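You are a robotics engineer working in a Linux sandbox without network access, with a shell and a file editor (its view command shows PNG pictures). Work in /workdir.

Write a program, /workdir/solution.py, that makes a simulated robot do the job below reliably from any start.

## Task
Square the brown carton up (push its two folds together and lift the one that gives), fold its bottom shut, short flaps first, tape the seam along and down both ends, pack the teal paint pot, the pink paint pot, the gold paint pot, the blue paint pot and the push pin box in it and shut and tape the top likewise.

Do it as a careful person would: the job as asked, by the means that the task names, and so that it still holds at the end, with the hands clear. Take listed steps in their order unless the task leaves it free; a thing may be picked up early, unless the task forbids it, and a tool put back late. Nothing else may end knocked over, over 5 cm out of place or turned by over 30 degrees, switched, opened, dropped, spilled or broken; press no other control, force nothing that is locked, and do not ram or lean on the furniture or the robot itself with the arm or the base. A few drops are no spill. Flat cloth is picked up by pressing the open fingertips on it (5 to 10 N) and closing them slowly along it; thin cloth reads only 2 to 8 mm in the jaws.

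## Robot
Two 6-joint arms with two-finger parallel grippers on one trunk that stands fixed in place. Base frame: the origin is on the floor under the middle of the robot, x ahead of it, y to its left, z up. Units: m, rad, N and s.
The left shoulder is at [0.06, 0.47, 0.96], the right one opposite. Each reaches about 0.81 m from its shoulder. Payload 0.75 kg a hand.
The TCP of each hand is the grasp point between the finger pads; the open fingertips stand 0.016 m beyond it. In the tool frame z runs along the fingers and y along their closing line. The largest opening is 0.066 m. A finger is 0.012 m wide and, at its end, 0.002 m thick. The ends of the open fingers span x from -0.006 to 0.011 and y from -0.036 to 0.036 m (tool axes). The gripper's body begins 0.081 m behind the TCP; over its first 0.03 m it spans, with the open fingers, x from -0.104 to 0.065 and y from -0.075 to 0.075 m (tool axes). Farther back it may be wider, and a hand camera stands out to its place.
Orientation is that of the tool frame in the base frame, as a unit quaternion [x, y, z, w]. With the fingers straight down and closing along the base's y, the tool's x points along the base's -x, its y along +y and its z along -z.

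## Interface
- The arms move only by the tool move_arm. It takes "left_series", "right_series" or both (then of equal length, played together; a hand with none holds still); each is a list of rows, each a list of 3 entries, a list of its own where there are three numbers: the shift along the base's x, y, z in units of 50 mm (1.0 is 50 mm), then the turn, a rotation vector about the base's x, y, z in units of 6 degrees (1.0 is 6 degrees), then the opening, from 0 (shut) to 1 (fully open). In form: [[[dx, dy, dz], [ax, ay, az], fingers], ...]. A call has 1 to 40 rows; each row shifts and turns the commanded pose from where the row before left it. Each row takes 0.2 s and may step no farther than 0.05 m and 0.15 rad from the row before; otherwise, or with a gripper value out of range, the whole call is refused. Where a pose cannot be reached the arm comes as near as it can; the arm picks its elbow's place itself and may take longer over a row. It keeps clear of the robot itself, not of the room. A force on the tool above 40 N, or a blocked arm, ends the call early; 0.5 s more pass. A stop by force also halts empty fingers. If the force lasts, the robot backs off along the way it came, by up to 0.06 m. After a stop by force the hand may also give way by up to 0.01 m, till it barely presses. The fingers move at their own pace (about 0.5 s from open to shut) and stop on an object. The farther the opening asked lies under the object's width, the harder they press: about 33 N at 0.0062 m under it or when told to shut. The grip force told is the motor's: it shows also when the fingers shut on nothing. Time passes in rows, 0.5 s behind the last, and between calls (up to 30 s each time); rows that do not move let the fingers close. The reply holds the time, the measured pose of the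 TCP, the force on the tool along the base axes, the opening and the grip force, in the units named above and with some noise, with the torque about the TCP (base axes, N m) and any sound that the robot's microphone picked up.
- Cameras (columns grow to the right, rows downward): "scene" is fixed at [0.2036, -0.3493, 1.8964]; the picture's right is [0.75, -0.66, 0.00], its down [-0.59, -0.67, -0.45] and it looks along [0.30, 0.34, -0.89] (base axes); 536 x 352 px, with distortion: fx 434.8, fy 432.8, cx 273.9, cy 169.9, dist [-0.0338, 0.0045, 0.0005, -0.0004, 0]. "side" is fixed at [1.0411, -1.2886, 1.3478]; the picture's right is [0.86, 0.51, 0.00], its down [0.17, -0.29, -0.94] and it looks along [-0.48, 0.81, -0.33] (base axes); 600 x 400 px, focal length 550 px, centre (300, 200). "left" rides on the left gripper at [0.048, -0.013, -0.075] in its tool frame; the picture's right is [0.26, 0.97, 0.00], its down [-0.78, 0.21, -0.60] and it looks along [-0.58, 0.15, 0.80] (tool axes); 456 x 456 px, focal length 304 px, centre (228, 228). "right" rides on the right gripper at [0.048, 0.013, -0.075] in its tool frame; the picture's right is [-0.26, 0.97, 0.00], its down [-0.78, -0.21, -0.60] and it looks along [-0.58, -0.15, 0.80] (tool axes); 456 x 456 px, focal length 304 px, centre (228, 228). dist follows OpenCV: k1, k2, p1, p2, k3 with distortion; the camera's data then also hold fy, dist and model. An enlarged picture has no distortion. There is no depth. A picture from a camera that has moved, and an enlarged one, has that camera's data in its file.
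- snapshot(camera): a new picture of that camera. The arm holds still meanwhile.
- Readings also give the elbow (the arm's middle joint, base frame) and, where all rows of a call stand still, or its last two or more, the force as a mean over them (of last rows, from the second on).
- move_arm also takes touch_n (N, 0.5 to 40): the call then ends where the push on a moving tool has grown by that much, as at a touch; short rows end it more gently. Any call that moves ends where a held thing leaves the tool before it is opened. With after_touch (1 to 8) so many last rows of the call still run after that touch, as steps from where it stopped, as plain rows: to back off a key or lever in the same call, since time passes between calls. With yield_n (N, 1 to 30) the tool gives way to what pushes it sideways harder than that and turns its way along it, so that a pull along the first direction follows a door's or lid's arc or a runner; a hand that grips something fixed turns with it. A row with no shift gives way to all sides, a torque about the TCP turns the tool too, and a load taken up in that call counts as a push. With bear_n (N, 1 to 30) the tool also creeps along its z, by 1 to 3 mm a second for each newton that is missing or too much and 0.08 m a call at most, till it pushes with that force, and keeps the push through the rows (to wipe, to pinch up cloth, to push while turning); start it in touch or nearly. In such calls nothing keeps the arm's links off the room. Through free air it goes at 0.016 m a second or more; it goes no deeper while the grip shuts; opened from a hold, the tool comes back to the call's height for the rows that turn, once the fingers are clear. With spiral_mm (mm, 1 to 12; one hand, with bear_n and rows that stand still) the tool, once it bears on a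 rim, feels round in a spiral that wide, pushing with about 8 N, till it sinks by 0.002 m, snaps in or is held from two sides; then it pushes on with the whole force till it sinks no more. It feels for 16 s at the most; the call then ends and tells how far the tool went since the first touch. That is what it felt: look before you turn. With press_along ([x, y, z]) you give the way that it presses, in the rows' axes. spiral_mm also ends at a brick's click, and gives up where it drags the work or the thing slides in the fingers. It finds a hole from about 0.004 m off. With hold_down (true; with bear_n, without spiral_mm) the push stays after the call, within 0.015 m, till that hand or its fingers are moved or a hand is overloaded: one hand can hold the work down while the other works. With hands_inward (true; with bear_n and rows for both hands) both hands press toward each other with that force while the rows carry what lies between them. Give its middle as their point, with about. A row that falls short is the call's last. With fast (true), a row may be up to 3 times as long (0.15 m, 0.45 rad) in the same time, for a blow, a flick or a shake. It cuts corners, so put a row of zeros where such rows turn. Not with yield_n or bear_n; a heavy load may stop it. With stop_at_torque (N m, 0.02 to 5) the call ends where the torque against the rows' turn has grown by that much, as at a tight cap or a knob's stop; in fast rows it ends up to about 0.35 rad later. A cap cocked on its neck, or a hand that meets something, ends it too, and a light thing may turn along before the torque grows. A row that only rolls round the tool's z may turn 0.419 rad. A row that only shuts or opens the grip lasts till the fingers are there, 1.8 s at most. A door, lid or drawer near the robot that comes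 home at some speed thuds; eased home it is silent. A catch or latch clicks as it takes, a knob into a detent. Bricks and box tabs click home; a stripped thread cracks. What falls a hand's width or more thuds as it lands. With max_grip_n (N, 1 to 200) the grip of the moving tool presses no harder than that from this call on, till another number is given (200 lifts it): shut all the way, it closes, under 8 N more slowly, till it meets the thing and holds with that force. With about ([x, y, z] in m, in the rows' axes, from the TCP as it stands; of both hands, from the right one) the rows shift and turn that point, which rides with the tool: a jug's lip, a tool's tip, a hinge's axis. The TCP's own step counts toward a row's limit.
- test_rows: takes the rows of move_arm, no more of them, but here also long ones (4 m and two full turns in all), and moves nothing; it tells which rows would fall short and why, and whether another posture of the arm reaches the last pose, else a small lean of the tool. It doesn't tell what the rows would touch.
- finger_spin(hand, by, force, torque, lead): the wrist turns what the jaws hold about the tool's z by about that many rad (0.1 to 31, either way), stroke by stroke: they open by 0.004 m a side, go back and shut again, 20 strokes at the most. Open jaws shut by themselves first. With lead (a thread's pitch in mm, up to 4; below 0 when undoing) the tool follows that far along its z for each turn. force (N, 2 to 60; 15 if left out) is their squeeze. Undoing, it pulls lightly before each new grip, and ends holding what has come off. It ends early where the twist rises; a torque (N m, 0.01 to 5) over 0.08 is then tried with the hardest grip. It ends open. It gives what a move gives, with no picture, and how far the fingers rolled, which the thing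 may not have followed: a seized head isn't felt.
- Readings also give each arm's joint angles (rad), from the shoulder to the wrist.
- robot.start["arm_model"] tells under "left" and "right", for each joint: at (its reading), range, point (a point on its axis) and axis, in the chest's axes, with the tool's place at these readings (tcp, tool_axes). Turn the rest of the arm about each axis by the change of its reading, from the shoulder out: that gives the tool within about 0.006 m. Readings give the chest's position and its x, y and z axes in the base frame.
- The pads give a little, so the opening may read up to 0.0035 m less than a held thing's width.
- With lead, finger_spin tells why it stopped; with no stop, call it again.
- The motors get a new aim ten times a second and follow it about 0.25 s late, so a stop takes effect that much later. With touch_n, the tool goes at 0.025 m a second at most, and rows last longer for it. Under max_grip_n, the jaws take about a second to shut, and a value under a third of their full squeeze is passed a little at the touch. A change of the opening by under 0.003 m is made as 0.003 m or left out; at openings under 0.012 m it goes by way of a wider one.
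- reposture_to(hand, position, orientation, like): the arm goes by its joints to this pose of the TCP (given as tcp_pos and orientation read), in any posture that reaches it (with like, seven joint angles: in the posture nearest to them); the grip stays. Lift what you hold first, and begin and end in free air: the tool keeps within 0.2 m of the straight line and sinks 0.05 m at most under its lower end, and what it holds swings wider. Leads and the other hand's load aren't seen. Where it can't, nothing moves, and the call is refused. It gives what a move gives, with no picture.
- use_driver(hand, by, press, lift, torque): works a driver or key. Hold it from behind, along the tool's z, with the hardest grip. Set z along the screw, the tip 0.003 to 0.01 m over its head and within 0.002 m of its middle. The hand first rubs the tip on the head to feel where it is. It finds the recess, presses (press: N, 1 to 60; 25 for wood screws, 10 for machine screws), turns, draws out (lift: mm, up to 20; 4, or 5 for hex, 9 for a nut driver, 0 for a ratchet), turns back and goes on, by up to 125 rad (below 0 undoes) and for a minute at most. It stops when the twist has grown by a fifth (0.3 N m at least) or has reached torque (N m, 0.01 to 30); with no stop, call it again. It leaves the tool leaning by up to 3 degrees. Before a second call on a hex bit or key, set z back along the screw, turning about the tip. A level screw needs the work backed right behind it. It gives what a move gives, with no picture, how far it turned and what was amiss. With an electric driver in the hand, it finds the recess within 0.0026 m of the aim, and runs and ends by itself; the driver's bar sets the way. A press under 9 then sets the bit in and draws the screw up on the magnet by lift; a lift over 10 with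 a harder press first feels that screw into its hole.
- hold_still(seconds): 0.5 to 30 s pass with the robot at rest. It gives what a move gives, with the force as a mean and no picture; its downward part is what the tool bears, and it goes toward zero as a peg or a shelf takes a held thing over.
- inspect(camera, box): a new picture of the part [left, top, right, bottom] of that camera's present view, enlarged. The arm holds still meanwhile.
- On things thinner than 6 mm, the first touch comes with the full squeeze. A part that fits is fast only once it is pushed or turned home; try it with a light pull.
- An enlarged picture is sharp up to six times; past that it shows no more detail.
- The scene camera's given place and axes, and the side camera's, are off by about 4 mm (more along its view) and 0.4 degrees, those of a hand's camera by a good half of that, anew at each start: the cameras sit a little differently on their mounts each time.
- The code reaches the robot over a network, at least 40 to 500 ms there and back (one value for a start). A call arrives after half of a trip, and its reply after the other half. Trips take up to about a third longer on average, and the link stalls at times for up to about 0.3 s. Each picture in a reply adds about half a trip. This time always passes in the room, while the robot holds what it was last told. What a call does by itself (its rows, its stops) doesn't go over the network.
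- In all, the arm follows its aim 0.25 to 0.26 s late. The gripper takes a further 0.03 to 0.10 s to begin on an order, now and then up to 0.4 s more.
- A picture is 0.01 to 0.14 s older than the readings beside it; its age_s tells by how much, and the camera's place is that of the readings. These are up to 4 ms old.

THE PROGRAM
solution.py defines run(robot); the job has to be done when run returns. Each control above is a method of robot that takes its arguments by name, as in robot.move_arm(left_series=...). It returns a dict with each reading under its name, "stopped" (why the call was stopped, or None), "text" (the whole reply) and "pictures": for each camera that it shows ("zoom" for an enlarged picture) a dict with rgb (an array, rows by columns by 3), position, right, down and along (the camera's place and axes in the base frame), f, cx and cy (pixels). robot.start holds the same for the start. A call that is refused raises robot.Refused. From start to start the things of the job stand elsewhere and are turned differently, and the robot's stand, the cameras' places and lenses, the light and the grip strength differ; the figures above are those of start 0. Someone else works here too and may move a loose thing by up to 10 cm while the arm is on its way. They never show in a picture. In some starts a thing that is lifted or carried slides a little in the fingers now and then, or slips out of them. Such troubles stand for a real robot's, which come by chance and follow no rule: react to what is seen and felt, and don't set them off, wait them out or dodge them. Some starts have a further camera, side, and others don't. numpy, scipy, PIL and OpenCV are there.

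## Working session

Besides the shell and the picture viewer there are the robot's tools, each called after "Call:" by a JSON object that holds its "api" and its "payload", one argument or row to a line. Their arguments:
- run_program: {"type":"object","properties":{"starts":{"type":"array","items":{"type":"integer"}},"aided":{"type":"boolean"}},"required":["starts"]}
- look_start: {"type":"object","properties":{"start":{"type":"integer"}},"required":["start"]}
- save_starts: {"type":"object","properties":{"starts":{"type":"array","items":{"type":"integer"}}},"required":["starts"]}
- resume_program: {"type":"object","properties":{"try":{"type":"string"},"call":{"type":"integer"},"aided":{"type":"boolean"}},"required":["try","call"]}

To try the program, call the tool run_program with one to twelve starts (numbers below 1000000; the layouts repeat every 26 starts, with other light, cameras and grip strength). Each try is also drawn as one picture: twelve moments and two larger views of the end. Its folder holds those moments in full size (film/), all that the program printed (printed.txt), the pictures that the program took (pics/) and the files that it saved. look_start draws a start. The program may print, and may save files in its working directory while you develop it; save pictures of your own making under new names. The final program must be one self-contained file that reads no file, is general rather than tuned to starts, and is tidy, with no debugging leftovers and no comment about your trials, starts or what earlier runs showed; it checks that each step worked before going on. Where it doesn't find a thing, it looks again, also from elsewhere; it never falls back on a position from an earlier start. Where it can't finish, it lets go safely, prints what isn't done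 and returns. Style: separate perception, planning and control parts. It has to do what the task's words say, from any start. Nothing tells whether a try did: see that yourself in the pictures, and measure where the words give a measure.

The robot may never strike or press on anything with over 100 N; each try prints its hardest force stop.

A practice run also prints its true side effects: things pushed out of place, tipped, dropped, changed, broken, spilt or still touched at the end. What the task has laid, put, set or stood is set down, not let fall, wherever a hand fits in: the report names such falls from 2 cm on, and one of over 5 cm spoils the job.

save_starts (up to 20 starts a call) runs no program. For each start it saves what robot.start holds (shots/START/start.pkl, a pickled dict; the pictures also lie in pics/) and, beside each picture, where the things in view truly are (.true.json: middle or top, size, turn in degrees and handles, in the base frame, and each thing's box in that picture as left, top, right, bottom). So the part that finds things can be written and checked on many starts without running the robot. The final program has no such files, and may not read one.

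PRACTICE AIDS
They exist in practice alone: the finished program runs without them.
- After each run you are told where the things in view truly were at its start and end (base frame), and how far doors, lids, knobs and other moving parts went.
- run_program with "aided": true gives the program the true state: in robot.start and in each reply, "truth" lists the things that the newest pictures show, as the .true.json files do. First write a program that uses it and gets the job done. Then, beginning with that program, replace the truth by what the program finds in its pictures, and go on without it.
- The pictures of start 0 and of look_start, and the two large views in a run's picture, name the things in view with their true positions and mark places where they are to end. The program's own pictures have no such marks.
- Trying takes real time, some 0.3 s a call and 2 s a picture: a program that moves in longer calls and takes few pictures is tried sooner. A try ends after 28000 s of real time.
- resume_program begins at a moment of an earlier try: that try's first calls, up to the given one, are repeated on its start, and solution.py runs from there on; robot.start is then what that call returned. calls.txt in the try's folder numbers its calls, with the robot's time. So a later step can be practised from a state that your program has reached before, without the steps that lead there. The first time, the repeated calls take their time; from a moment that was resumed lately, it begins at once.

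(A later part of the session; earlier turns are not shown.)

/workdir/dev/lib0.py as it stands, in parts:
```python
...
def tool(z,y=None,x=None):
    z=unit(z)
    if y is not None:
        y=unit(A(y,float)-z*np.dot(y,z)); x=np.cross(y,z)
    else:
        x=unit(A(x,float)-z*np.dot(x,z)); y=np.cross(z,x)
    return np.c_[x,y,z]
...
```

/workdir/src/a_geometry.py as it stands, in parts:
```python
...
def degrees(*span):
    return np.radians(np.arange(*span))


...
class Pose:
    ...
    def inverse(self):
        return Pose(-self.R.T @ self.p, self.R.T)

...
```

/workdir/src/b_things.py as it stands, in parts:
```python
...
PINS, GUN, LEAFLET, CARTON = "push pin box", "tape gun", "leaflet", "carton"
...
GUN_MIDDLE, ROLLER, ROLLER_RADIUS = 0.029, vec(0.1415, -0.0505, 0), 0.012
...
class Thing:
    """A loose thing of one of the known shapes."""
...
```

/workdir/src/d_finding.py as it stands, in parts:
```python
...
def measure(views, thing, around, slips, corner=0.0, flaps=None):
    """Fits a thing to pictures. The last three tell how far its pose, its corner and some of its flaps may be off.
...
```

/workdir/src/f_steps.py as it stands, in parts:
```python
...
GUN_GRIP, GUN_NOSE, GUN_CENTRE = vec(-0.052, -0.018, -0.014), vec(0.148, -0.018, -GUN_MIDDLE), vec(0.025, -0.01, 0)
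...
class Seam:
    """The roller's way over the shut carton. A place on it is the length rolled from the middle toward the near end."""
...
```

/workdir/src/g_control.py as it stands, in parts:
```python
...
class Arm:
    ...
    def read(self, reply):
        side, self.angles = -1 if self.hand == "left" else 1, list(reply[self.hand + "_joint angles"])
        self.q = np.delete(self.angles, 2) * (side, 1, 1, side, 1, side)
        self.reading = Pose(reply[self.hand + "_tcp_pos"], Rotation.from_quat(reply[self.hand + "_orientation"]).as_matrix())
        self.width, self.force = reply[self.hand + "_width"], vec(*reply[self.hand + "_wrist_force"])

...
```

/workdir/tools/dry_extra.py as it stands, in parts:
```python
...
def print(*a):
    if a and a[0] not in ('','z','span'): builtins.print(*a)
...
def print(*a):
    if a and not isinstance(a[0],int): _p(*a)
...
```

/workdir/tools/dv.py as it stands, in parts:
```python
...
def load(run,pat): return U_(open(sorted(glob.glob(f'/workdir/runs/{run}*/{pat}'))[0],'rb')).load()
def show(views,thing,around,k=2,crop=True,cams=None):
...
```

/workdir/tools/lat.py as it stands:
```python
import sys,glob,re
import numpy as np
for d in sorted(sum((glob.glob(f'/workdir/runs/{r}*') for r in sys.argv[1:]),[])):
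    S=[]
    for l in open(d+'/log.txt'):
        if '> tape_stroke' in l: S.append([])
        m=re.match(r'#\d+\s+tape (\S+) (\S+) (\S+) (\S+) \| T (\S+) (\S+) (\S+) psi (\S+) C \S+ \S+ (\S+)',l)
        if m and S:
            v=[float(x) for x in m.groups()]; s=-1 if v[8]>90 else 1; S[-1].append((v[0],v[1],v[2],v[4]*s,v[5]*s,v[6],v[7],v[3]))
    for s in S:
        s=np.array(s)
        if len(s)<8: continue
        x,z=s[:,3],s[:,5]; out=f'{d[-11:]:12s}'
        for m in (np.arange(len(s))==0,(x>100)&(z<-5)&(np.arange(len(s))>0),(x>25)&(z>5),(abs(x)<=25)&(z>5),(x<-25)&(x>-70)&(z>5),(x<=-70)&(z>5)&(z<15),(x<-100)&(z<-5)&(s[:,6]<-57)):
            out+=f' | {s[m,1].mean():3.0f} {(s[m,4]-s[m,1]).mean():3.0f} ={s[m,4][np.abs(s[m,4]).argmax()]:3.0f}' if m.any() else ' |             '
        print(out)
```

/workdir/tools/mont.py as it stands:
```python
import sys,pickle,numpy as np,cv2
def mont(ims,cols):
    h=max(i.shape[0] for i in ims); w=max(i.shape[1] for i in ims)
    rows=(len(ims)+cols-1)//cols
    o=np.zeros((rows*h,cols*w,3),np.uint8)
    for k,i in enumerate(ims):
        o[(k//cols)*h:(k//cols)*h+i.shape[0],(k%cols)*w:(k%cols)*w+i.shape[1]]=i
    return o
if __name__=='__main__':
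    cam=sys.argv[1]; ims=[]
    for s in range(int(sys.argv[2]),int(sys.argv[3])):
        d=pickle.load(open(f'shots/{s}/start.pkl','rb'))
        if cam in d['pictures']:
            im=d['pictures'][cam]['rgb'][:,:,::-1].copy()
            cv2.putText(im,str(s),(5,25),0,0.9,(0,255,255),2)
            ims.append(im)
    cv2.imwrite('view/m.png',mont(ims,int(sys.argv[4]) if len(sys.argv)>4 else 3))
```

```bash
cd /workdir && cat tools/dv.py; cat src/c_vision.py
```

```text
"""helpers for offline work with the sources"""
import sys,pickle,json,glob,time,os
sys.path.insert(0,'/workdir/tools')
from mont import mont
for f in sorted(glob.glob('/workdir/src/*.py')): exec(compile(open(f).read(),f,'exec'))
np.set_printoptions(precision=3,suppress=True,linewidth=200)
campose=camera_pose
def truths(s):
    T={}
    for f in glob.glob(f'/workdir/shots/{s}/pics/*.true.json'):
        for t in json.load(open(f))['things']: T[t['name']]=t
    return T
def drawfit(view,cam,boxes,im=None,gain=1.2):
    im=np.clip(view.rgb[...,::-1]*255*gain,0,255).astype('uint8').copy() if im is None else im
    o=Outline(view,cam,boxes)
    if len(o.index):
        off,cl=o.search(view,np.full(len(o.index),4.))
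        for p,i,d,c in zip(o.pixels,o.inner,off,cl):
            cv2.circle(im,tuple(int(round(v*8)) for v in p),10,((255,128,0) if i else (0,255,0)) if abs(d)<2 and c>.15 else (0,0,255),-1,cv2.LINE_AA,3)
    return im
def layout(s):
    D=pickle.load(open('/workdir/view/worlds.pkl','rb'))[s]; w=World()
    for n,(x,y,a) in D.items():
        w.put(flat_carton(x,y,a,.74) if n==CARTON else Thing(n,Pose.on_level(x,y,.74+GUN_MIDDLE*(n==GUN),a)))
    return w
LAYOUTS=list(range(14))+[20]
LK={h:Linkage(h) for h in HANDS}
class U_(pickle.Unpickler):
    def persistent_load(s, i): return None if i=='robot' else globals()[i]
def load(run,pat): return U_(open(sorted(glob.glob(f'/workdir/runs/{run}*/{pat}'))[0],'rb')).load()
def show(views,thing,around,k=2,crop=True,cams=None):
    ims=[]
    for i,v in enumerate(views):
        im=cv2.resize(np.clip(v.rgb[...,::-1]*300,0,255).astype('uint8'),None,fx=k,fy=k,interpolation=cv2.INTER_CUBIC)
        o=Outline(v,cams[i] if cams else v.pose,Boxes(thing.boxes()+[Box(b.name,b.pose,b.half,None,b.drum) for b in around]))
        if len(o.index):
            for p,inn,d,c in zip(o.pixels,o.inner,*o.search(v,np.full(len(o.index),4.))):
                cv2.circle(im,tuple(int(round(((x+.5)*k-.5)*8)) for x in p),12,((255,128,0) if inn else (0,255,0)) if abs(d)<2 and c>.15 else (255,0,255) if inn else (0,0,255),-1,cv2.LINE_AA,3)
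            if crop:
                lo=np.maximum(o.pixels.min(0)-30,0).astype(int)*k; hi=(o.pixels.max(0)+30).astype(int)*k; im=im[lo[1]:hi[1],lo[0]:hi[0]]
        ims.append(im)
    return ims


# ======================================================================================
# Perception: pictures, and fitting models to their edges
# ======================================================================================

TABLE_RGB = vec(0.505, 0.563, 0.636)
DARK = 0.13                         # darker pixels tell nothing
COLOURS = {  # hue, how far it may stray, least and most saturation, least brightness
    "card": (33, 14, 0.24, 0.85, 0.10), "tape": (29, 12, 0.53, 1.0, 0.15), "red": (2, 12, 0.40, 1.0, 0.18),
    "hub": (3, 12, 0.42, 1.0, 0.18), "teal": (183, 16, 0.45, 1.0, 0.25), "pink": (330, 20, 0.33, 1.0, 0.30),
    "gold": (47, 13, 0.50, 1.0, 0.35), "blue": (214, 14, 0.47, 1.0, 0.25), "purple": (275, 38, 0.14, 1.0, 0.12),
    "table": (213, 25, 0.11, 0.42, 0.15), "print": (35, 30, 0.0, 0.9, 0.15), "paper": (0, 200, -1, 0.11, 0.3)}


def likeness(rgb, colour):
    """How much pixels (RGB, 0 to 1) look like a named colour, from 0 to 1."""
    hue, stray, palest, deepest, darkest = COLOURS[colour]
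    hsv = cv2.cvtColor(np.float32(rgb).reshape(-1, 1, 3), cv2.COLOR_RGB2HSV).reshape(rgb.shape)
    off = np.abs((hsv[..., 0] - hue + 180) % 360 - 180)
    margins = ((stray - off) / 6, (hsv[..., 1] - palest) / 0.08, (deepest - hsv[..., 1]) / 0.08 + (deepest == 1),
               (hsv[..., 2] - darkest) / 0.05)
    like = np.clip(np.minimum.reduce(margins) + 0.5, 0, 1)
    return np.maximum(like, likeness(rgb, "paper")) if colour == "print" else like


class View:
    """A picture with its camera (x right, y down, z ahead), and the balls of the robot that hide parts of it.

    `wobble` tells how far the camera may be turned from the pose that is given.
    """

    def __init__(self, picture, pose, hiding=(np.zeros((0, 3)), np.zeros(0)), gain=1.0, wobble=0.0):
        self.rgb = cv2.GaussianBlur(np.float32(picture["rgb"] / 255 * gain), (0, 0), 0.8)
        self.pose, self.hiding, self.wobble = pose, hiding, wobble
        self.focal, self.centre = picture["f"], vec(picture["cx"], picture["cy"]) - 0.5
        self.size = vec(*self.rgb.shape[1::-1])

    def project(self, points, pose=None):
        """Pixel places and depths."""
        local = (pose or self.pose).inverse()(points)
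        return self.centre + self.focal * local[..., :2] / np.maximum(local[..., 2:], 1e-4), local[..., 2]

    def rays(self, pixels, pose=None):
        flat = (np.asarray(pixels, float) - self.centre) / self.focal
        return np.concatenate([flat, np.ones_like(flat[..., :1])], -1) @ (pose or self.pose).R.T

    def at_height(self, pixels, z):
        rays = self.rays(pixels)
        return self.pose.p + rays * (z - self.pose.p[2]) / rays[..., 2:]

    def colours_at(self, pixels):
        grid = np.float32(pixels).reshape(-1, pixels.shape[-2], 2)
        return cv2.remap(self.rgb, grid, None, cv2.INTER_LINEAR).reshape(pixels.shape[:-1] + (3,))

    def shows(self, points, pose=None, border=3):
        """Which points lie in the picture and are not hidden by the robot."""
        pixels, depth = self.project(points, pose)
        seen = (depth > 0.02) & np.all((pixels > border) & (pixels < self.size - 1 - border), -1)
        way, balls = self.rays(pixels) * depth[..., None], self.hiding[0] - self.pose.p
        length = np.linalg.norm(way, axis=-1, keepdims=True)
        along = (way / length) @ balls.T
        aside = (balls ** 2).sum(-1) - along ** 2
        return seen & ~np.any((along > 0) & (along < length) & (aside < self.hiding[1] ** 2), -1)


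def prism_edges(corners):
    """The edges of a prism of half height 1 over a polygon: their ends and the normals of the faces beside them."""
    following = np.roll(corners, -1, 0)
    sides = np.c_[following[:, 1] - corners[:, 1], corners[:, 0] - following[:, 0], np.zeros(len(corners))]
    edges = []
    for a, b, side, before in zip(corners, following, sides, np.roll(sides, 1, 0)):
        edges += [((*a, z), (*b, z), side, UP * z) for z in (-1, 1)] + [((*a, -1), (*a, 1), side, before)]
    return np.array(edges, float).transpose(1, 0, 2)


CUBOID_EDGES = prism_edges(np.array([(1, 1), (-1, 1), (-1, -1), (1, -1)]))
DRUM_EDGES = prism_edges(np.array([(math.cos(a), math.sin(a)) for a in np.arange(32) * np.pi / 16]))


class Outline:
    """Points on the visible outlines of coloured boxes, each with the way out of its box in the picture."""

    def __init__(self, view, camera, boxes, spacing=9.0):
        found = [self.of_box(view, camera, box, spacing) + (i,) for i, box in enumerate(boxes.list) if box.colour]
        local, along = (np.vstack([f[k] for f in found]) for k in (0, 1))
        index = np.concatenate([np.full(len(f[0]), f[2]) for f in found])
        points = np.einsum("nij,nj->ni", boxes.R[index], local) + boxes.p[index]
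        outward = np.cross(along, points - camera.p)
        outward *= np.sign(np.einsum("ni,ni->n", outward, points - boxes.p[index]))[:, None]
        normal = (outward @ camera.R)[:, :2]
        normal /= np.linalg.norm(normal, axis=1, keepdims=True) + 1e-12
        pixels, depth = view.project(points, camera)
        hidden = boxes.pierced(camera.p, points)
        hidden[np.arange(len(index)), index] = np.inf
        keep = view.shows(points, camera) & ((1 - hidden.min(1)) * depth < 0.001)
        beyond = boxes.pierced(camera.p, camera.p + view.rays(pixels + 2.5 * normal, camera) * depth[:, None])
        behind, step = beyond.argmin(1), (beyond.min(1) - 1) * depth
        colours = np.array([box.colour or "" for box in boxes.list])
        inner = np.isfinite(step) & (colours[behind] == colours[index])
        faces = np.einsum("bij,bj->bi", boxes.R, np.eye(3)[boxes.half.argmin(1)])
        flush = np.abs(np.einsum("ni,ni->n", faces[behind], faces[index])) > 0.9
        keep &= ~(inner & flush & (step < 0.012))
        keep &= view.colours_at(pixels + 3 * normal).max(-1) > DARK
        self.local, self.index, self.normal, self.inner = local[keep], index[keep], normal[keep], inner[keep]
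        self.pixels, self.depth, self.colour = pixels[keep], depth[keep], colours[index[keep]]

    @staticmethod
    def of_box(view, camera, box, spacing):
        a, b, one, other = DRUM_EDGES if box.drum else CUBOID_EDGES
        eye = box.pose.inverse()(camera.p) / box.half
        rim = (((eye - a) * one).sum(1) > 0) != (((eye - a) * other).sum(1) > 0)
        a, b = a[rim] * box.half, b[rim] * box.half
        step = max(spacing * np.linalg.norm(box.pose.p - camera.p) / view.focal, 0.003)
        counts = np.maximum(np.round(np.linalg.norm(b - a, axis=1) / step).astype(int), int(box.drum))
        edge = np.repeat(np.arange(len(a)), counts)
        share = (np.arange(len(edge)) - np.repeat(np.cumsum(counts) - counts, counts) + 0.5) / counts[edge]
        return a[edge] + (b - a)[edge] * share[:, None], (b - a)[edge] @ box.pose.R.T

    def points(self, boxes):
        return np.einsum("nij,nj->ni", boxes.R[self.index], self.local) + boxes.p[self.index]

    def search(self, view, reach):
        """The likeliest edge within `reach` pixels of each point: how far outward it lies, and how clear it is."""
        offsets = np.arange(-math.ceil(reach.max()) - 4, math.ceil(reach.max()) + 5)
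        along = self.normal[:, ::-1] * (-1, 1)
        line = self.pixels[:, None] + offsets[:, None] * self.normal[:, None]
        profile = sum(view.colours_at(line + k * along[:, None]) for k in (-2, 0, 2)) / 3
        like = np.zeros(profile.shape[:2])
        for colour in set(self.colour):
            like[self.colour == colour] = likeness(profile[self.colour == colour], colour)
        change = np.linalg.norm(profile[:, 2:] - profile[:, :-2], axis=-1)[:, 2:-2]
        inside, outside = like[:, :-6], like[:, 6:]
        brightness = profile.max(-1)
        fits = np.where(self.inner[:, None], inside * outside, inside * (1 - outside) * (brightness[:, 6:] > DARK))
        clear = fits * np.minimum(change / (0.25 * brightness[:, 3:-3] + 0.02), 1 + change)
        offsets = offsets[3:-3]
        inside_picture = np.all((line[:, 3:-3] > 3) & (line[:, 3:-3] < view.size - 4), -1)
        peak = (change[:, 1:-1] >= change[:, :-2]) & (change[:, 1:-1] > change[:, 2:]) & inside_picture[:, 1:-1]
        near = np.exp(-(offsets[1:-1] / reach[:, None]) ** 2) * (np.abs(offsets[1:-1]) <= reach[:, None])
        score = peak * clear[:, 1:-1] * near
        rows, best = np.arange(len(score)), score.argmax(1) + 1
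        low, top, high = (change[rows, best + k] for k in (-1, 0, 1))
        shift = np.clip(0.5 * (high - low) / (2 * top - low - high + 1e-9), -0.5, 0.5)
        return offsets[best] + shift, np.minimum(clear[rows, best], 1) * (score.max(1) > 0.05)


class Fit:
    """The numbers of a model that make its outline lie on the edges in some views.

    `model(x)` gives the boxes and the pose of each view's camera; `spread` tells how far each number may be off.
    """

    def __init__(self, views, model, guess, spread, rounds=7):
        guess, spread = np.array(guess, float), np.array(spread, float)
        self.x, doubt = guess.copy(), np.diag(spread ** 2)
        for _ in range(rounds):
            slopes, offsets, clear, widths, grain, inner = self.measure(views, model, spread, doubt)
            self.seen = len(offsets)
            step = np.zeros(len(guess))
            for narrowing in (1.0, 0.6, 0.35, 0.2, 0.12, 0.0):
                scale = np.maximum(widths * narrowing, 0.8 * grain)
                weight = clear * np.where(inner, 0.3, 1) / (1 + ((offsets - slopes @ step) / scale) ** 2) ** 2 / scale ** 2
                self.knowledge = slopes.T @ (slopes * weight[:, None]) / 6
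                step = np.linalg.solve(self.knowledge + np.diag(spread ** -2.0),
                                       slopes.T @ (weight * offsets) / 6 + (guess - self.x) / spread ** 2)
            self.x += step
            self.doubt = np.linalg.inv(self.knowledge + np.diag(spread ** -2.0))
            doubt = doubt * 0.3 + self.doubt
        close = (np.abs(offsets - slopes @ step) < 2 * grain) & (clear > 0.15)
        self.matched = int(close.sum())
        self.share = float(close[~inner].sum() / max((~inner).sum(), 1))

    def measure(self, views, model, spread, doubt):
        boxes, cameras = model(self.x)
        nudged = [model(self.x + nudge) for nudge in np.diag(spread * 1e-3)]
        columns = [(np.zeros((0, len(spread))), *np.zeros((4, 0)), np.zeros(0, bool))]
        for k, view in enumerate(views):
            outline = Outline(view, cameras[k], boxes)
            if not len(outline.index):
                continue
            moved = np.array([view.project(outline.points(b), c[k])[0] - outline.pixels for b, c in nudged])
            slopes = np.einsum("pni,ni->np", moved, outline.normal) / (spread * 1e-3)
            grain = np.clip(0.001 * view.focal / outline.depth, 1, 8)
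            widths = np.clip(np.sqrt(np.einsum("np,pq,nq->n", slopes, doubt, slopes)), 1.5 * grain, 35)
            columns.append((slopes, *outline.search(view, 2 * widths + 1), widths, grain, outline.inner))
        return (np.concatenate(column) for column in zip(*columns))
```

```bash
cd /workdir && cat > /tmp/g1.py <<'E'
exec(open('/workdir/tools/dv.py').read())
D=load('121','gunviews.pkl')
rows=[]
for tag,views,pose,hold,carton,around,G,T in D:
    ims=[cv2.resize(np.clip(v.rgb[...,::-1]*280,0,255).astype('uint8'),(456,456)) for v in views]
    rows.append(np.hstack(ims)); print(tag,[v.rgb.shape for v in views])
cv2.imwrite('view/m.png',np.vstack(rows))
E
python3 /tmp/g1.py
```

```text
free [(456, 456, 3), (456, 456, 3), (351, 536, 3)]
caught [(456, 456, 3), (456, 456, 3), (351, 536, 3)]
end [(456, 456, 3), (456, 456, 3), (351, 536, 3)]
end [(456, 456, 3), (456, 456, 3), (351, 536, 3)]
```

View /workdir/view/m.png

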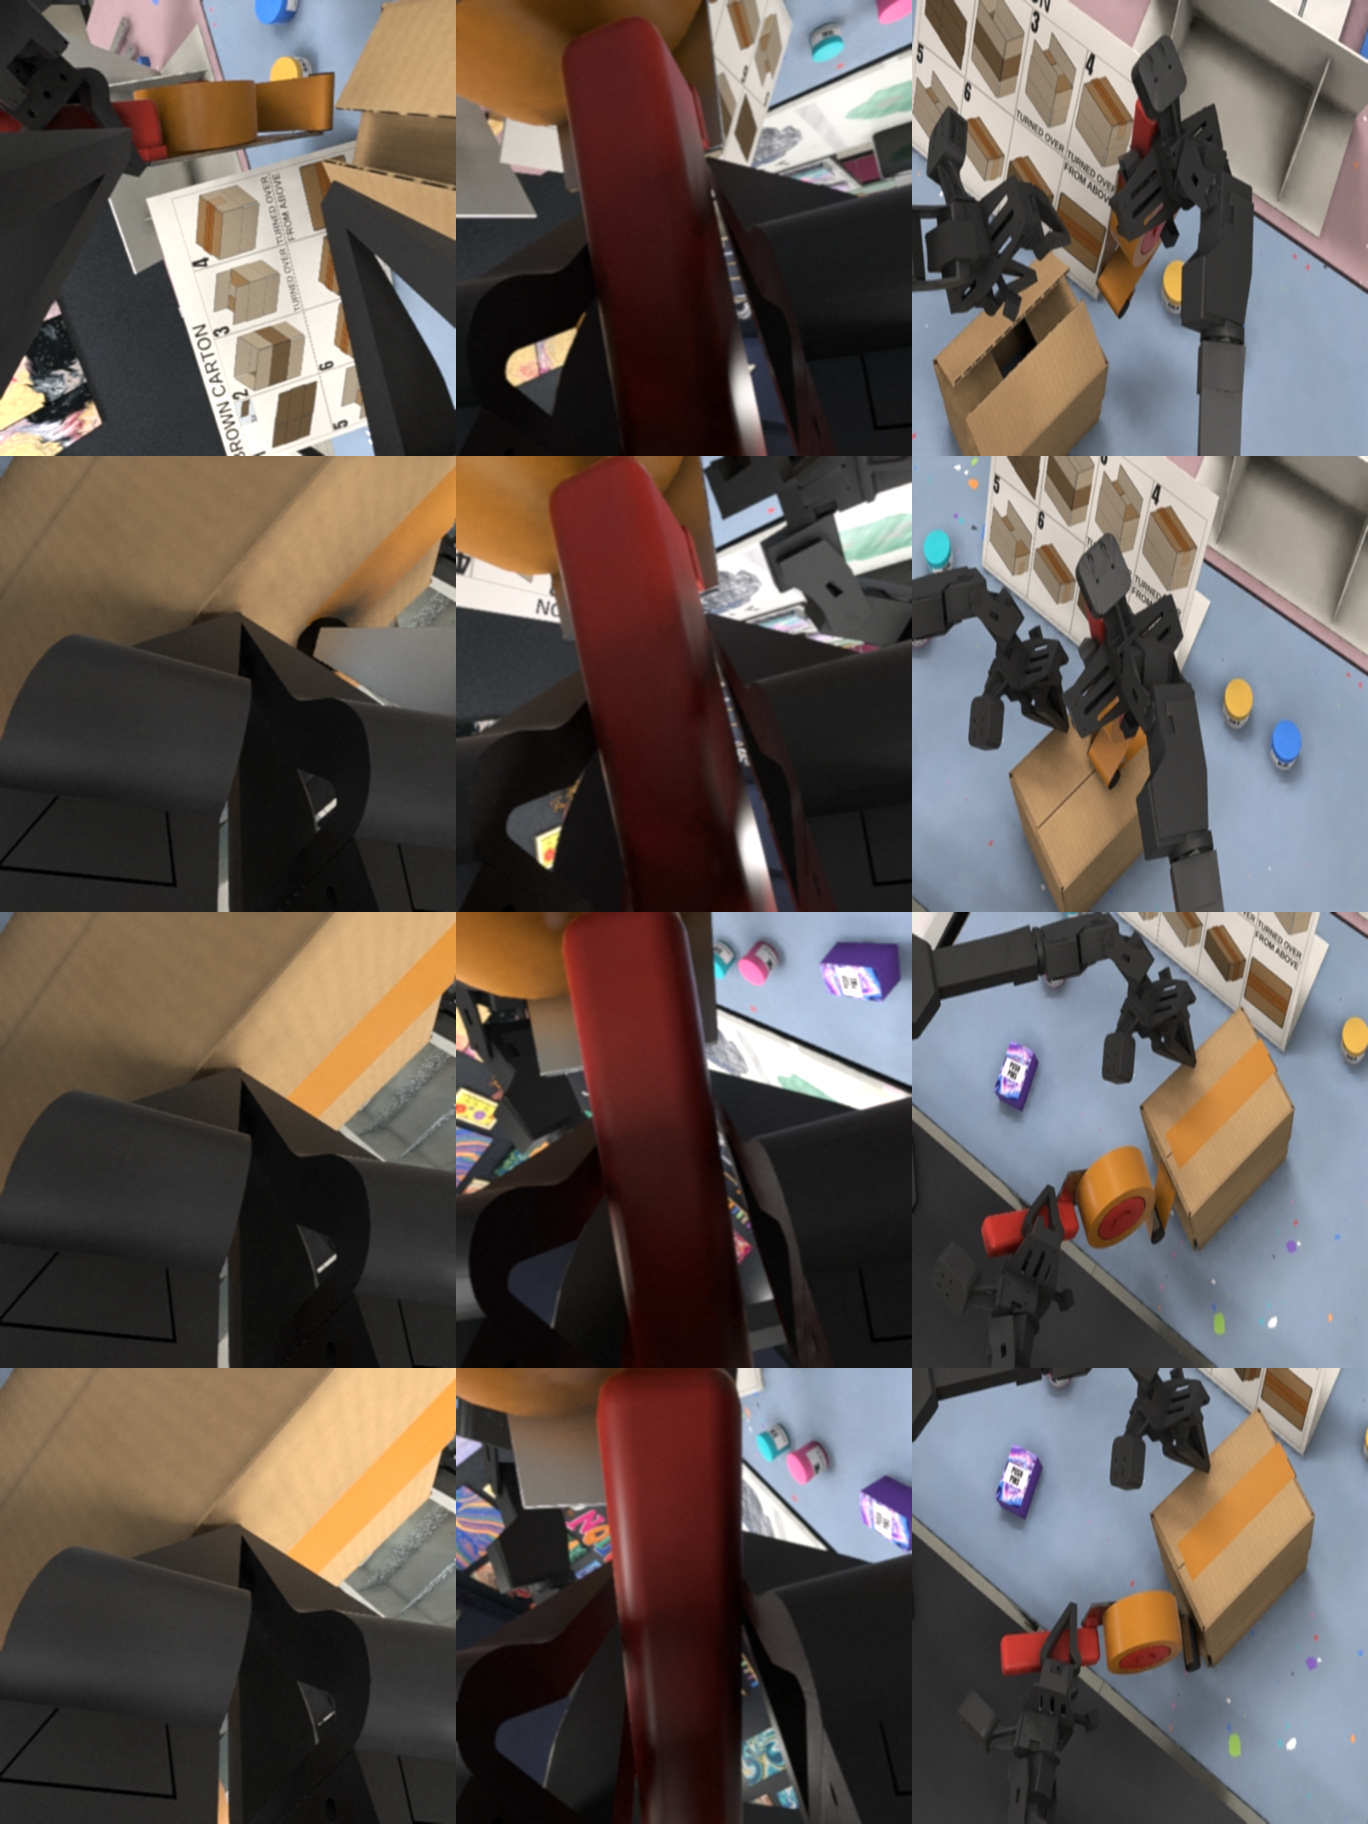

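```bash
cd /workdir && cat > /tmp/g2.py <<'E'
exec(open('/workdir/tools/dv.py').read())
D=load('121','gunviews.pkl')
hanging=D[0][3]
ims=[]
def slips(gun,tool,shift,swivel,rock):
    g=gun.pose(GUN_GRIP)
    rows=[np.r_[axis*by,0,0,0] for axis,by in zip(tool.R.T,(shift,shift/2,shift))]
    return np.array(rows+[np.r_[np.cross(axis,gun.pose.p-tool.p),axis]*by for axis,by in zip(tool.R.T,(rock,swivel,rock))])
for tag,views,pose,hold,carton,around,G,T in D:
    seam=Seam(carton); F=seam.frame.inverse()
    psi=lambda g: math.degrees(math.atan2(-g.R[:,0]@seam.frame.R[:,0],-g.R[2,0]))
    sw=lambda g: math.degrees(math.asin(g.R[:,0]@seam.frame.R[:,1]))
    print(tag,'true',(F(G(ROLLER))*1e3).round(),round(psi(G)),round(sw(G)),'est',(F((pose@hold)(ROLLER))*1e3).round(), 'hanging',(F((pose@hanging)(ROLLER))*1e3).round(),round(psi(pose@hanging)))
    for vs in ([2],[0,2],[1,2]):
      for sh,sv,rk in ((.005,.08,.06),(.006,.15,.1)):
        gun=Thing(GUN,pose@hanging)
        g,fit=measure([views[k] for k in vs],gun,around,slips(gun,pose,sh,sv,rk))
        print('   ',vs,sv,(F(g.pose(ROLLER))*1e3).round(),round(psi(g.pose)),round(sw(g.pose)),f'{fit.share:.2f} {fit.seen}')
        if vs==[2] and sv==.15: ims+=show([views[2]],g,around)
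mont(ims,2,'view/m.png') if 0 else None
h=max(i.shape[0] for i in ims); cv2.imwrite('view/m.png',np.hstack([cv2.copyMakeBorder(i,0,h-i.shape[0],0,0,0) for i in ims]))
E
OMP_NUM_THREADS=1 python3 /tmp/g2.py
```

```text
free true [171. -15. -33.] 0 0 est [167. -12. -34.] hanging [167. -12. -34.] -1
    [2] 0.08 [168.  -9. -34.] -1 -1 0.62 67
    [2] 0.15 [168.  -9. -35.] -1 0 0.67 71
    [0, 2] 0.08 [168. -13. -35.] -1 -1 0.70 174
    [0, 2] 0.15 [168. -13. -35.] 0 0 0.72 172
    [1, 2] 0.08 [167. -10. -32.] -1 -1 0.56 120
    [1, 2] 0.15 [166. -12. -30.] -1 -2 0.67 123
caught true [22. -9. 13.] -5 -1 est [48. -1. 11.] hanging [10. -0. 14.] -3
    [2] 0.08 [16. -8. 15.] -5 -2 0.35 44
    [2] 0.15 [17. -8. 15.] -5 -2 0.33 43
    [0, 2] 0.08 [16. -8. 15.] -5 -2 0.33 47
    [0, 2] 0.15 [17. -8. 15.] -5 -2 0.31 46
    [1, 2] 0.08 [11.  3. 16.] -3 1 0.46 90
    [1, 2] 0.15 [12. -5. 16.] -4 -2 0.44 95
end true [-154.  -33.  -40.] -48 -9 est [-104.    0.   12.] hanging [-136.    0.  -17.] -54
    [2] 0.08 [-138.   -1.  -16.] -54 0 0.13 118
    [2] 0.15 [-154.  -39.  -24.] -49 -10 0.70 116
    [0, 2] 0.08 [-138.   -1.  -16.] -54 0 0.13 118
    [0, 2] 0.15 [-154.  -39.  -24.] -49 -10 0.70 116
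    [1, 2] 0.08 [-139.    0.  -20.] -53 -1 0.26 154
    [1, 2] 0.15 [-153.  -40.  -20.] -50 -10 0.66 149
end true [-125.  -62.  -66.] -58 -20 est [-120.   -4.  -52.] hanging [-92.  -4. -38.] -70
    [2] 0.08 [-93.  -6. -38.] -70 -2 0.03 112
    [2] 0.15 [-97. -17. -40.] -69 -5 0.08 115
    [0, 2] 0.08 [-93.  -6. -38.] -70 -2 0.03 112
    [0, 2] 0.15 [-97. -17. -40.] -69 -5 0.08 115
    [1, 2] 0.08 [-93.  -6. -38.] -70 -2 0.02 151
    [1, 2] 0.15 [-97. -16. -41.] -69 -5 0.05 152
```

```bash
cd /workdir && python3 tools/lat.py 120; cat tools/dry_extra.py; sed -n 1,80p tools/dry2.py
```

```text
/120_start0  |   1  -3 = -2 |  -0  -1 = -4 |   2  -2 =  4 |   1  -3 = -3 |   2  -5 = -6 |   2  -7 = -6 |  -1 -19 =-28
/120_start0  |   3  -2 =  1 |   1  -3 =  4 |   3  -6 = -6 |   2  -4 = -3 |   2  -7 = -6 |   3  -9 = -8 |   1  -6 = -7
/120_start1  |  -3   1 = -2 |  -2  -4 = -9 |  -2  -6 = -9 |  -2  -8 =-11 |  -1 -11 =-12 |  -2 -18 =-23 |  -6 -53 =-64
/120_start1  |  -5   2 = -3 |  -2  -5 =-10 |  -2  -7 =-10 |  -1  -8 =-10 |  -0 -12 =-17 |  -2 -22 =-26 |  -6 -56 =-68
/120_start1  |  -4   2 = -2 |  -2  -4 = -7 |  -1  -6 = -7 |  -0  -7 = -9 |  -1 -13 =-19 |  -2 -20 =-23 |  -5 -38 =-52
120_start10  |   2   3 =  5 |   3  -0 =  5 |   3  -3 =  5 |   3  -3 =  1 |   3  -5 = -4 |   5  -9 = -4 |   0 -10 =-12
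120_start10  |   3   4 =  7 |   6  -1 =  8 |   5  -4 =  6 |   6  -5 =  3 |   7  -9 = -2 |   7 -12 = -6 |   2 -24 =-31
120_start13  |   1  -3 = -2 |   1  -4 = -6 |   2  -7 = -8 |   2  -6 = -6 |   2  -7 = -5 |   2  -9 = -8 |   0 -11 =-12
120_start13  |   2  -4 = -2 |   1  -3 = -2 |   2  -4 = -4 |   3  -5 = -2 |   2  -8 = -7 |   2  -8 = -6 |   0 -13 =-14
/120_start7  |  -1   0 = -1 |  -3  -3 =-10 |  -2  -6 = -8 |  -2  -7 =-10 |  -2  -6 = -9 |  -2  -8 =-11 |  -4 -25 =-35
/120_start7  |  -3   2 = -1 |  -5  -5 =-12 |  -3  -9 =-16 |  -3 -10 =-15 |  -3 -13 =-16 |  -3 -15 =-19 |  -6 -14 =-22
/120_start7  |   1  -2 = -1 |  -0  -6 = -7 |   2  -8 = -9 |   1  -8 = -9 |   2 -10 = -9 |   1 -11 =-10 |  -1  -6 = -7
/120_start7  |   1  -1 =  0 |   0  -4 = -6 |   0  -8 =-10 |   1  -7 = -7 |   1  -8 = -8 |   1 -11 =-12 |  -2 -13 =-17
side_=side=lambda *a,**k:None; angles_=lambda:''; TRUE={}; m0=mm=dg=lambda v:''
import builtins
def print(*a):
    if a and a[0] not in ('','z','span'): builtins.print(*a)
def stood(job,corner=34): job.world.put(standing_carton(*STAND_PLACE,.74,rad(corner)))
def upright(job,place=None):
    place=place or WORK_PLACE
    job.world.put(Carton(Pose.on_level(*place[:2],.74+LONG_HINGE+BOARD/2,place[2])@Pose(R=turn_about(0,np.pi)),np.pi/2,{(w,e):np.pi/2*(e==BOTTOM) for w in WALLS for e in (1,-1)}))
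Job.stood=stood; Job.upright=upright
def flaps(job,**k): job.world.put(job.carton.changed(flaps={(w,job.carton.upper_end):rad(a) for w,a in k.items()}))
def at(job,place): job.world.put(standing_carton(*place,.74))
Job.flaps=flaps; Job.at=at
_p=print
def print(*a):
    if a and not isinstance(a[0],int): _p(*a)
gun_true_=lambda *a:''
Job.look_at_gun=lambda s,*a:None
def print(*a):
    if a and not isinstance(a[0],int) and a[0] not in ('tape','cut') and a[-1] is not None: _p(*a)
def both(job): job.take_gun(); job.tape_stroke(); job.put_back(job.right)
Job.both=both
def upright(job,place=None): job.world.put(upright_carton(*(place or WORK_PLACE),.74))
Job.upright=upright
Job.at=lambda job,place,d=(0,0,0): at(job,vec(*place)+vec(*d))
Job.look_at_load=lambda s,a:None
Worker.recognise=lambda s,*a,**k:True
Rig.hand_view=lambda s,a:1
mm=m0=lambda v:' '.join(f'{x*1e3:.0f}' for x in np.ravel(v)); dg=lambda v:' '.join(f'{math.degrees(x):.0f}' for x in np.ravel(v))
def print(*a):
    if a and not isinstance(a[0],int) and a[0] not in (*QUIET,'tape','cut','hold','down','span','z','free','') and a[-1] is not None: builtins.print(*a)
QUIET=[]
tape_shown=lambda v,p,a:np.ones(len(p),bool)
_ffl=Job.fold_pair
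"""kinematic dry run: dry2.py 'layouts' step step ..."""
exec(open('/workdir/tools/dv.py').read())
import traceback
START=pickle.load(open('/workdir/shots/20/start.pkl','rb'))
class Fake:
    start=START; Refused=KeyError
STAT={}
def play(self,tracks,pushes=None,**o):
    job=JOB[0]; STAT['calls']=STAT.get('calls',0)+1; STAT['rows']=STAT.get('rows',0)+len(next(iter(tracks.values())))
    Q={a:np.array(tracks[a]) if a in tracks else a.goal[None] for a in job.arms}
    for arm,t in tracks.items():
        t=np.array(t); arm.goal=arm.q=t[-1]; arm.push=(pushes or {}).get(arm,arm.push)
        STAT['m'+arm.hand[0]]=min(STAT.get('m'+arm.hand[0],9),joint_margin(t).min())
        arm.width=arm.opening if arm.opening>0 else WIDTH(arm)
        B=job.around(); m,r=arm.linkage.balls(t,arm.width,arm.load); d=(Boxes(B).distance(m)-r[:,None]).min(0)
        nf=FINGER_BALLS+len(arm.load)
        for k,b in enumerate(B):
            n=b.name if b.name in job.world.things or b.name in('deck','table') else 'carton'
            own=n=='table' or n=='carton' or (n!='deck' and np.linalg.norm(job.world[n].pose.p-job.world[n].pose.p*0-arm.pose.p)<(.2 if n==GUN else .09)) or n==HELD.get(arm)
            if n=='carton' and not CARTON_TOO[0]: continue
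            g=d[nf:,k].min() if own else d[:,k].min(); key=arm.hand[0]+':'+n[:4]
            if g<.012: STAT[key]=min(STAT.get(key,9),g)
    g=ball_gap(*(a.linkage.balls(Q[a],a.width,a.load) for a in job.arms)).min()
    if g<.02: STAT['arms']=min(STAT.get('arms',9),g)
HELD={}; CARTON_TOO=[False]
def WIDTH(arm):
    job=JOB[0]
    if arm in HELD and (len(arm.load) or HELD[arm]==GUN and arm.width==.0195): return .0195 if HELD[arm]==GUN else .05
    for n in ITEMS:
        if n in job.world.things and n not in job.world.packed and np.linalg.norm(job.world[n].pose.p+UP*.03-arm.pose.p)<.02: HELD[arm]=n; return .05
    if GUN in job.world.things and np.linalg.norm(job.world[GUN].pose((-.046,-.018,-.014))-arm.pose.p)<.03: HELD[arm]=GUN; return .0195
    return .003
Rig.play=play; Rig.wait=lambda s,t:None; Rig.anchor=lambda s:None
Rig.hand_view=lambda s,a:None; Rig.scene_view=lambda s,*a:None
bare_table=lambda v,s:np.ones(len(s),bool)
Worker.look_again=lambda s,name,*a,**k:s.world[name]
JOB=[None]
if os.path.exists('tools/dry_extra.py'): exec(open('tools/dry_extra.py').read())
def dry(s,steps):
    job=JOB[0]=Job(Fake()); job.world=layout(s); job.park(); out=f'{s:2d}'
    for st in steps:
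        STAT.clear(); t0=time.time(); quiet=st.startswith('_'); st=st.lstrip('_')
        try: eval('job.'+st+('' if '(' in st else '()'),{**globals(),'job':job})
        except Trouble as e: out+=f' | {st} TROUBLE {e}'; break
        if not quiet: out+=f' | {st[:9]} {time.time()-t0:.0f}s '+' '.join(f'{k} {v:.2f}' if k in('ml','mr') else f'{k} {v}' if k in ('calls','rows') else f'{k} {v*1e3:.0f}' for k,v in STAT.items() if k!='rows')
    print(out); return job
if __name__=='__main__':
    for s in (LAYOUTS if sys.argv[1]=='all' else eval(sys.argv[1]+',')): dry(s,sys.argv[2:])
```

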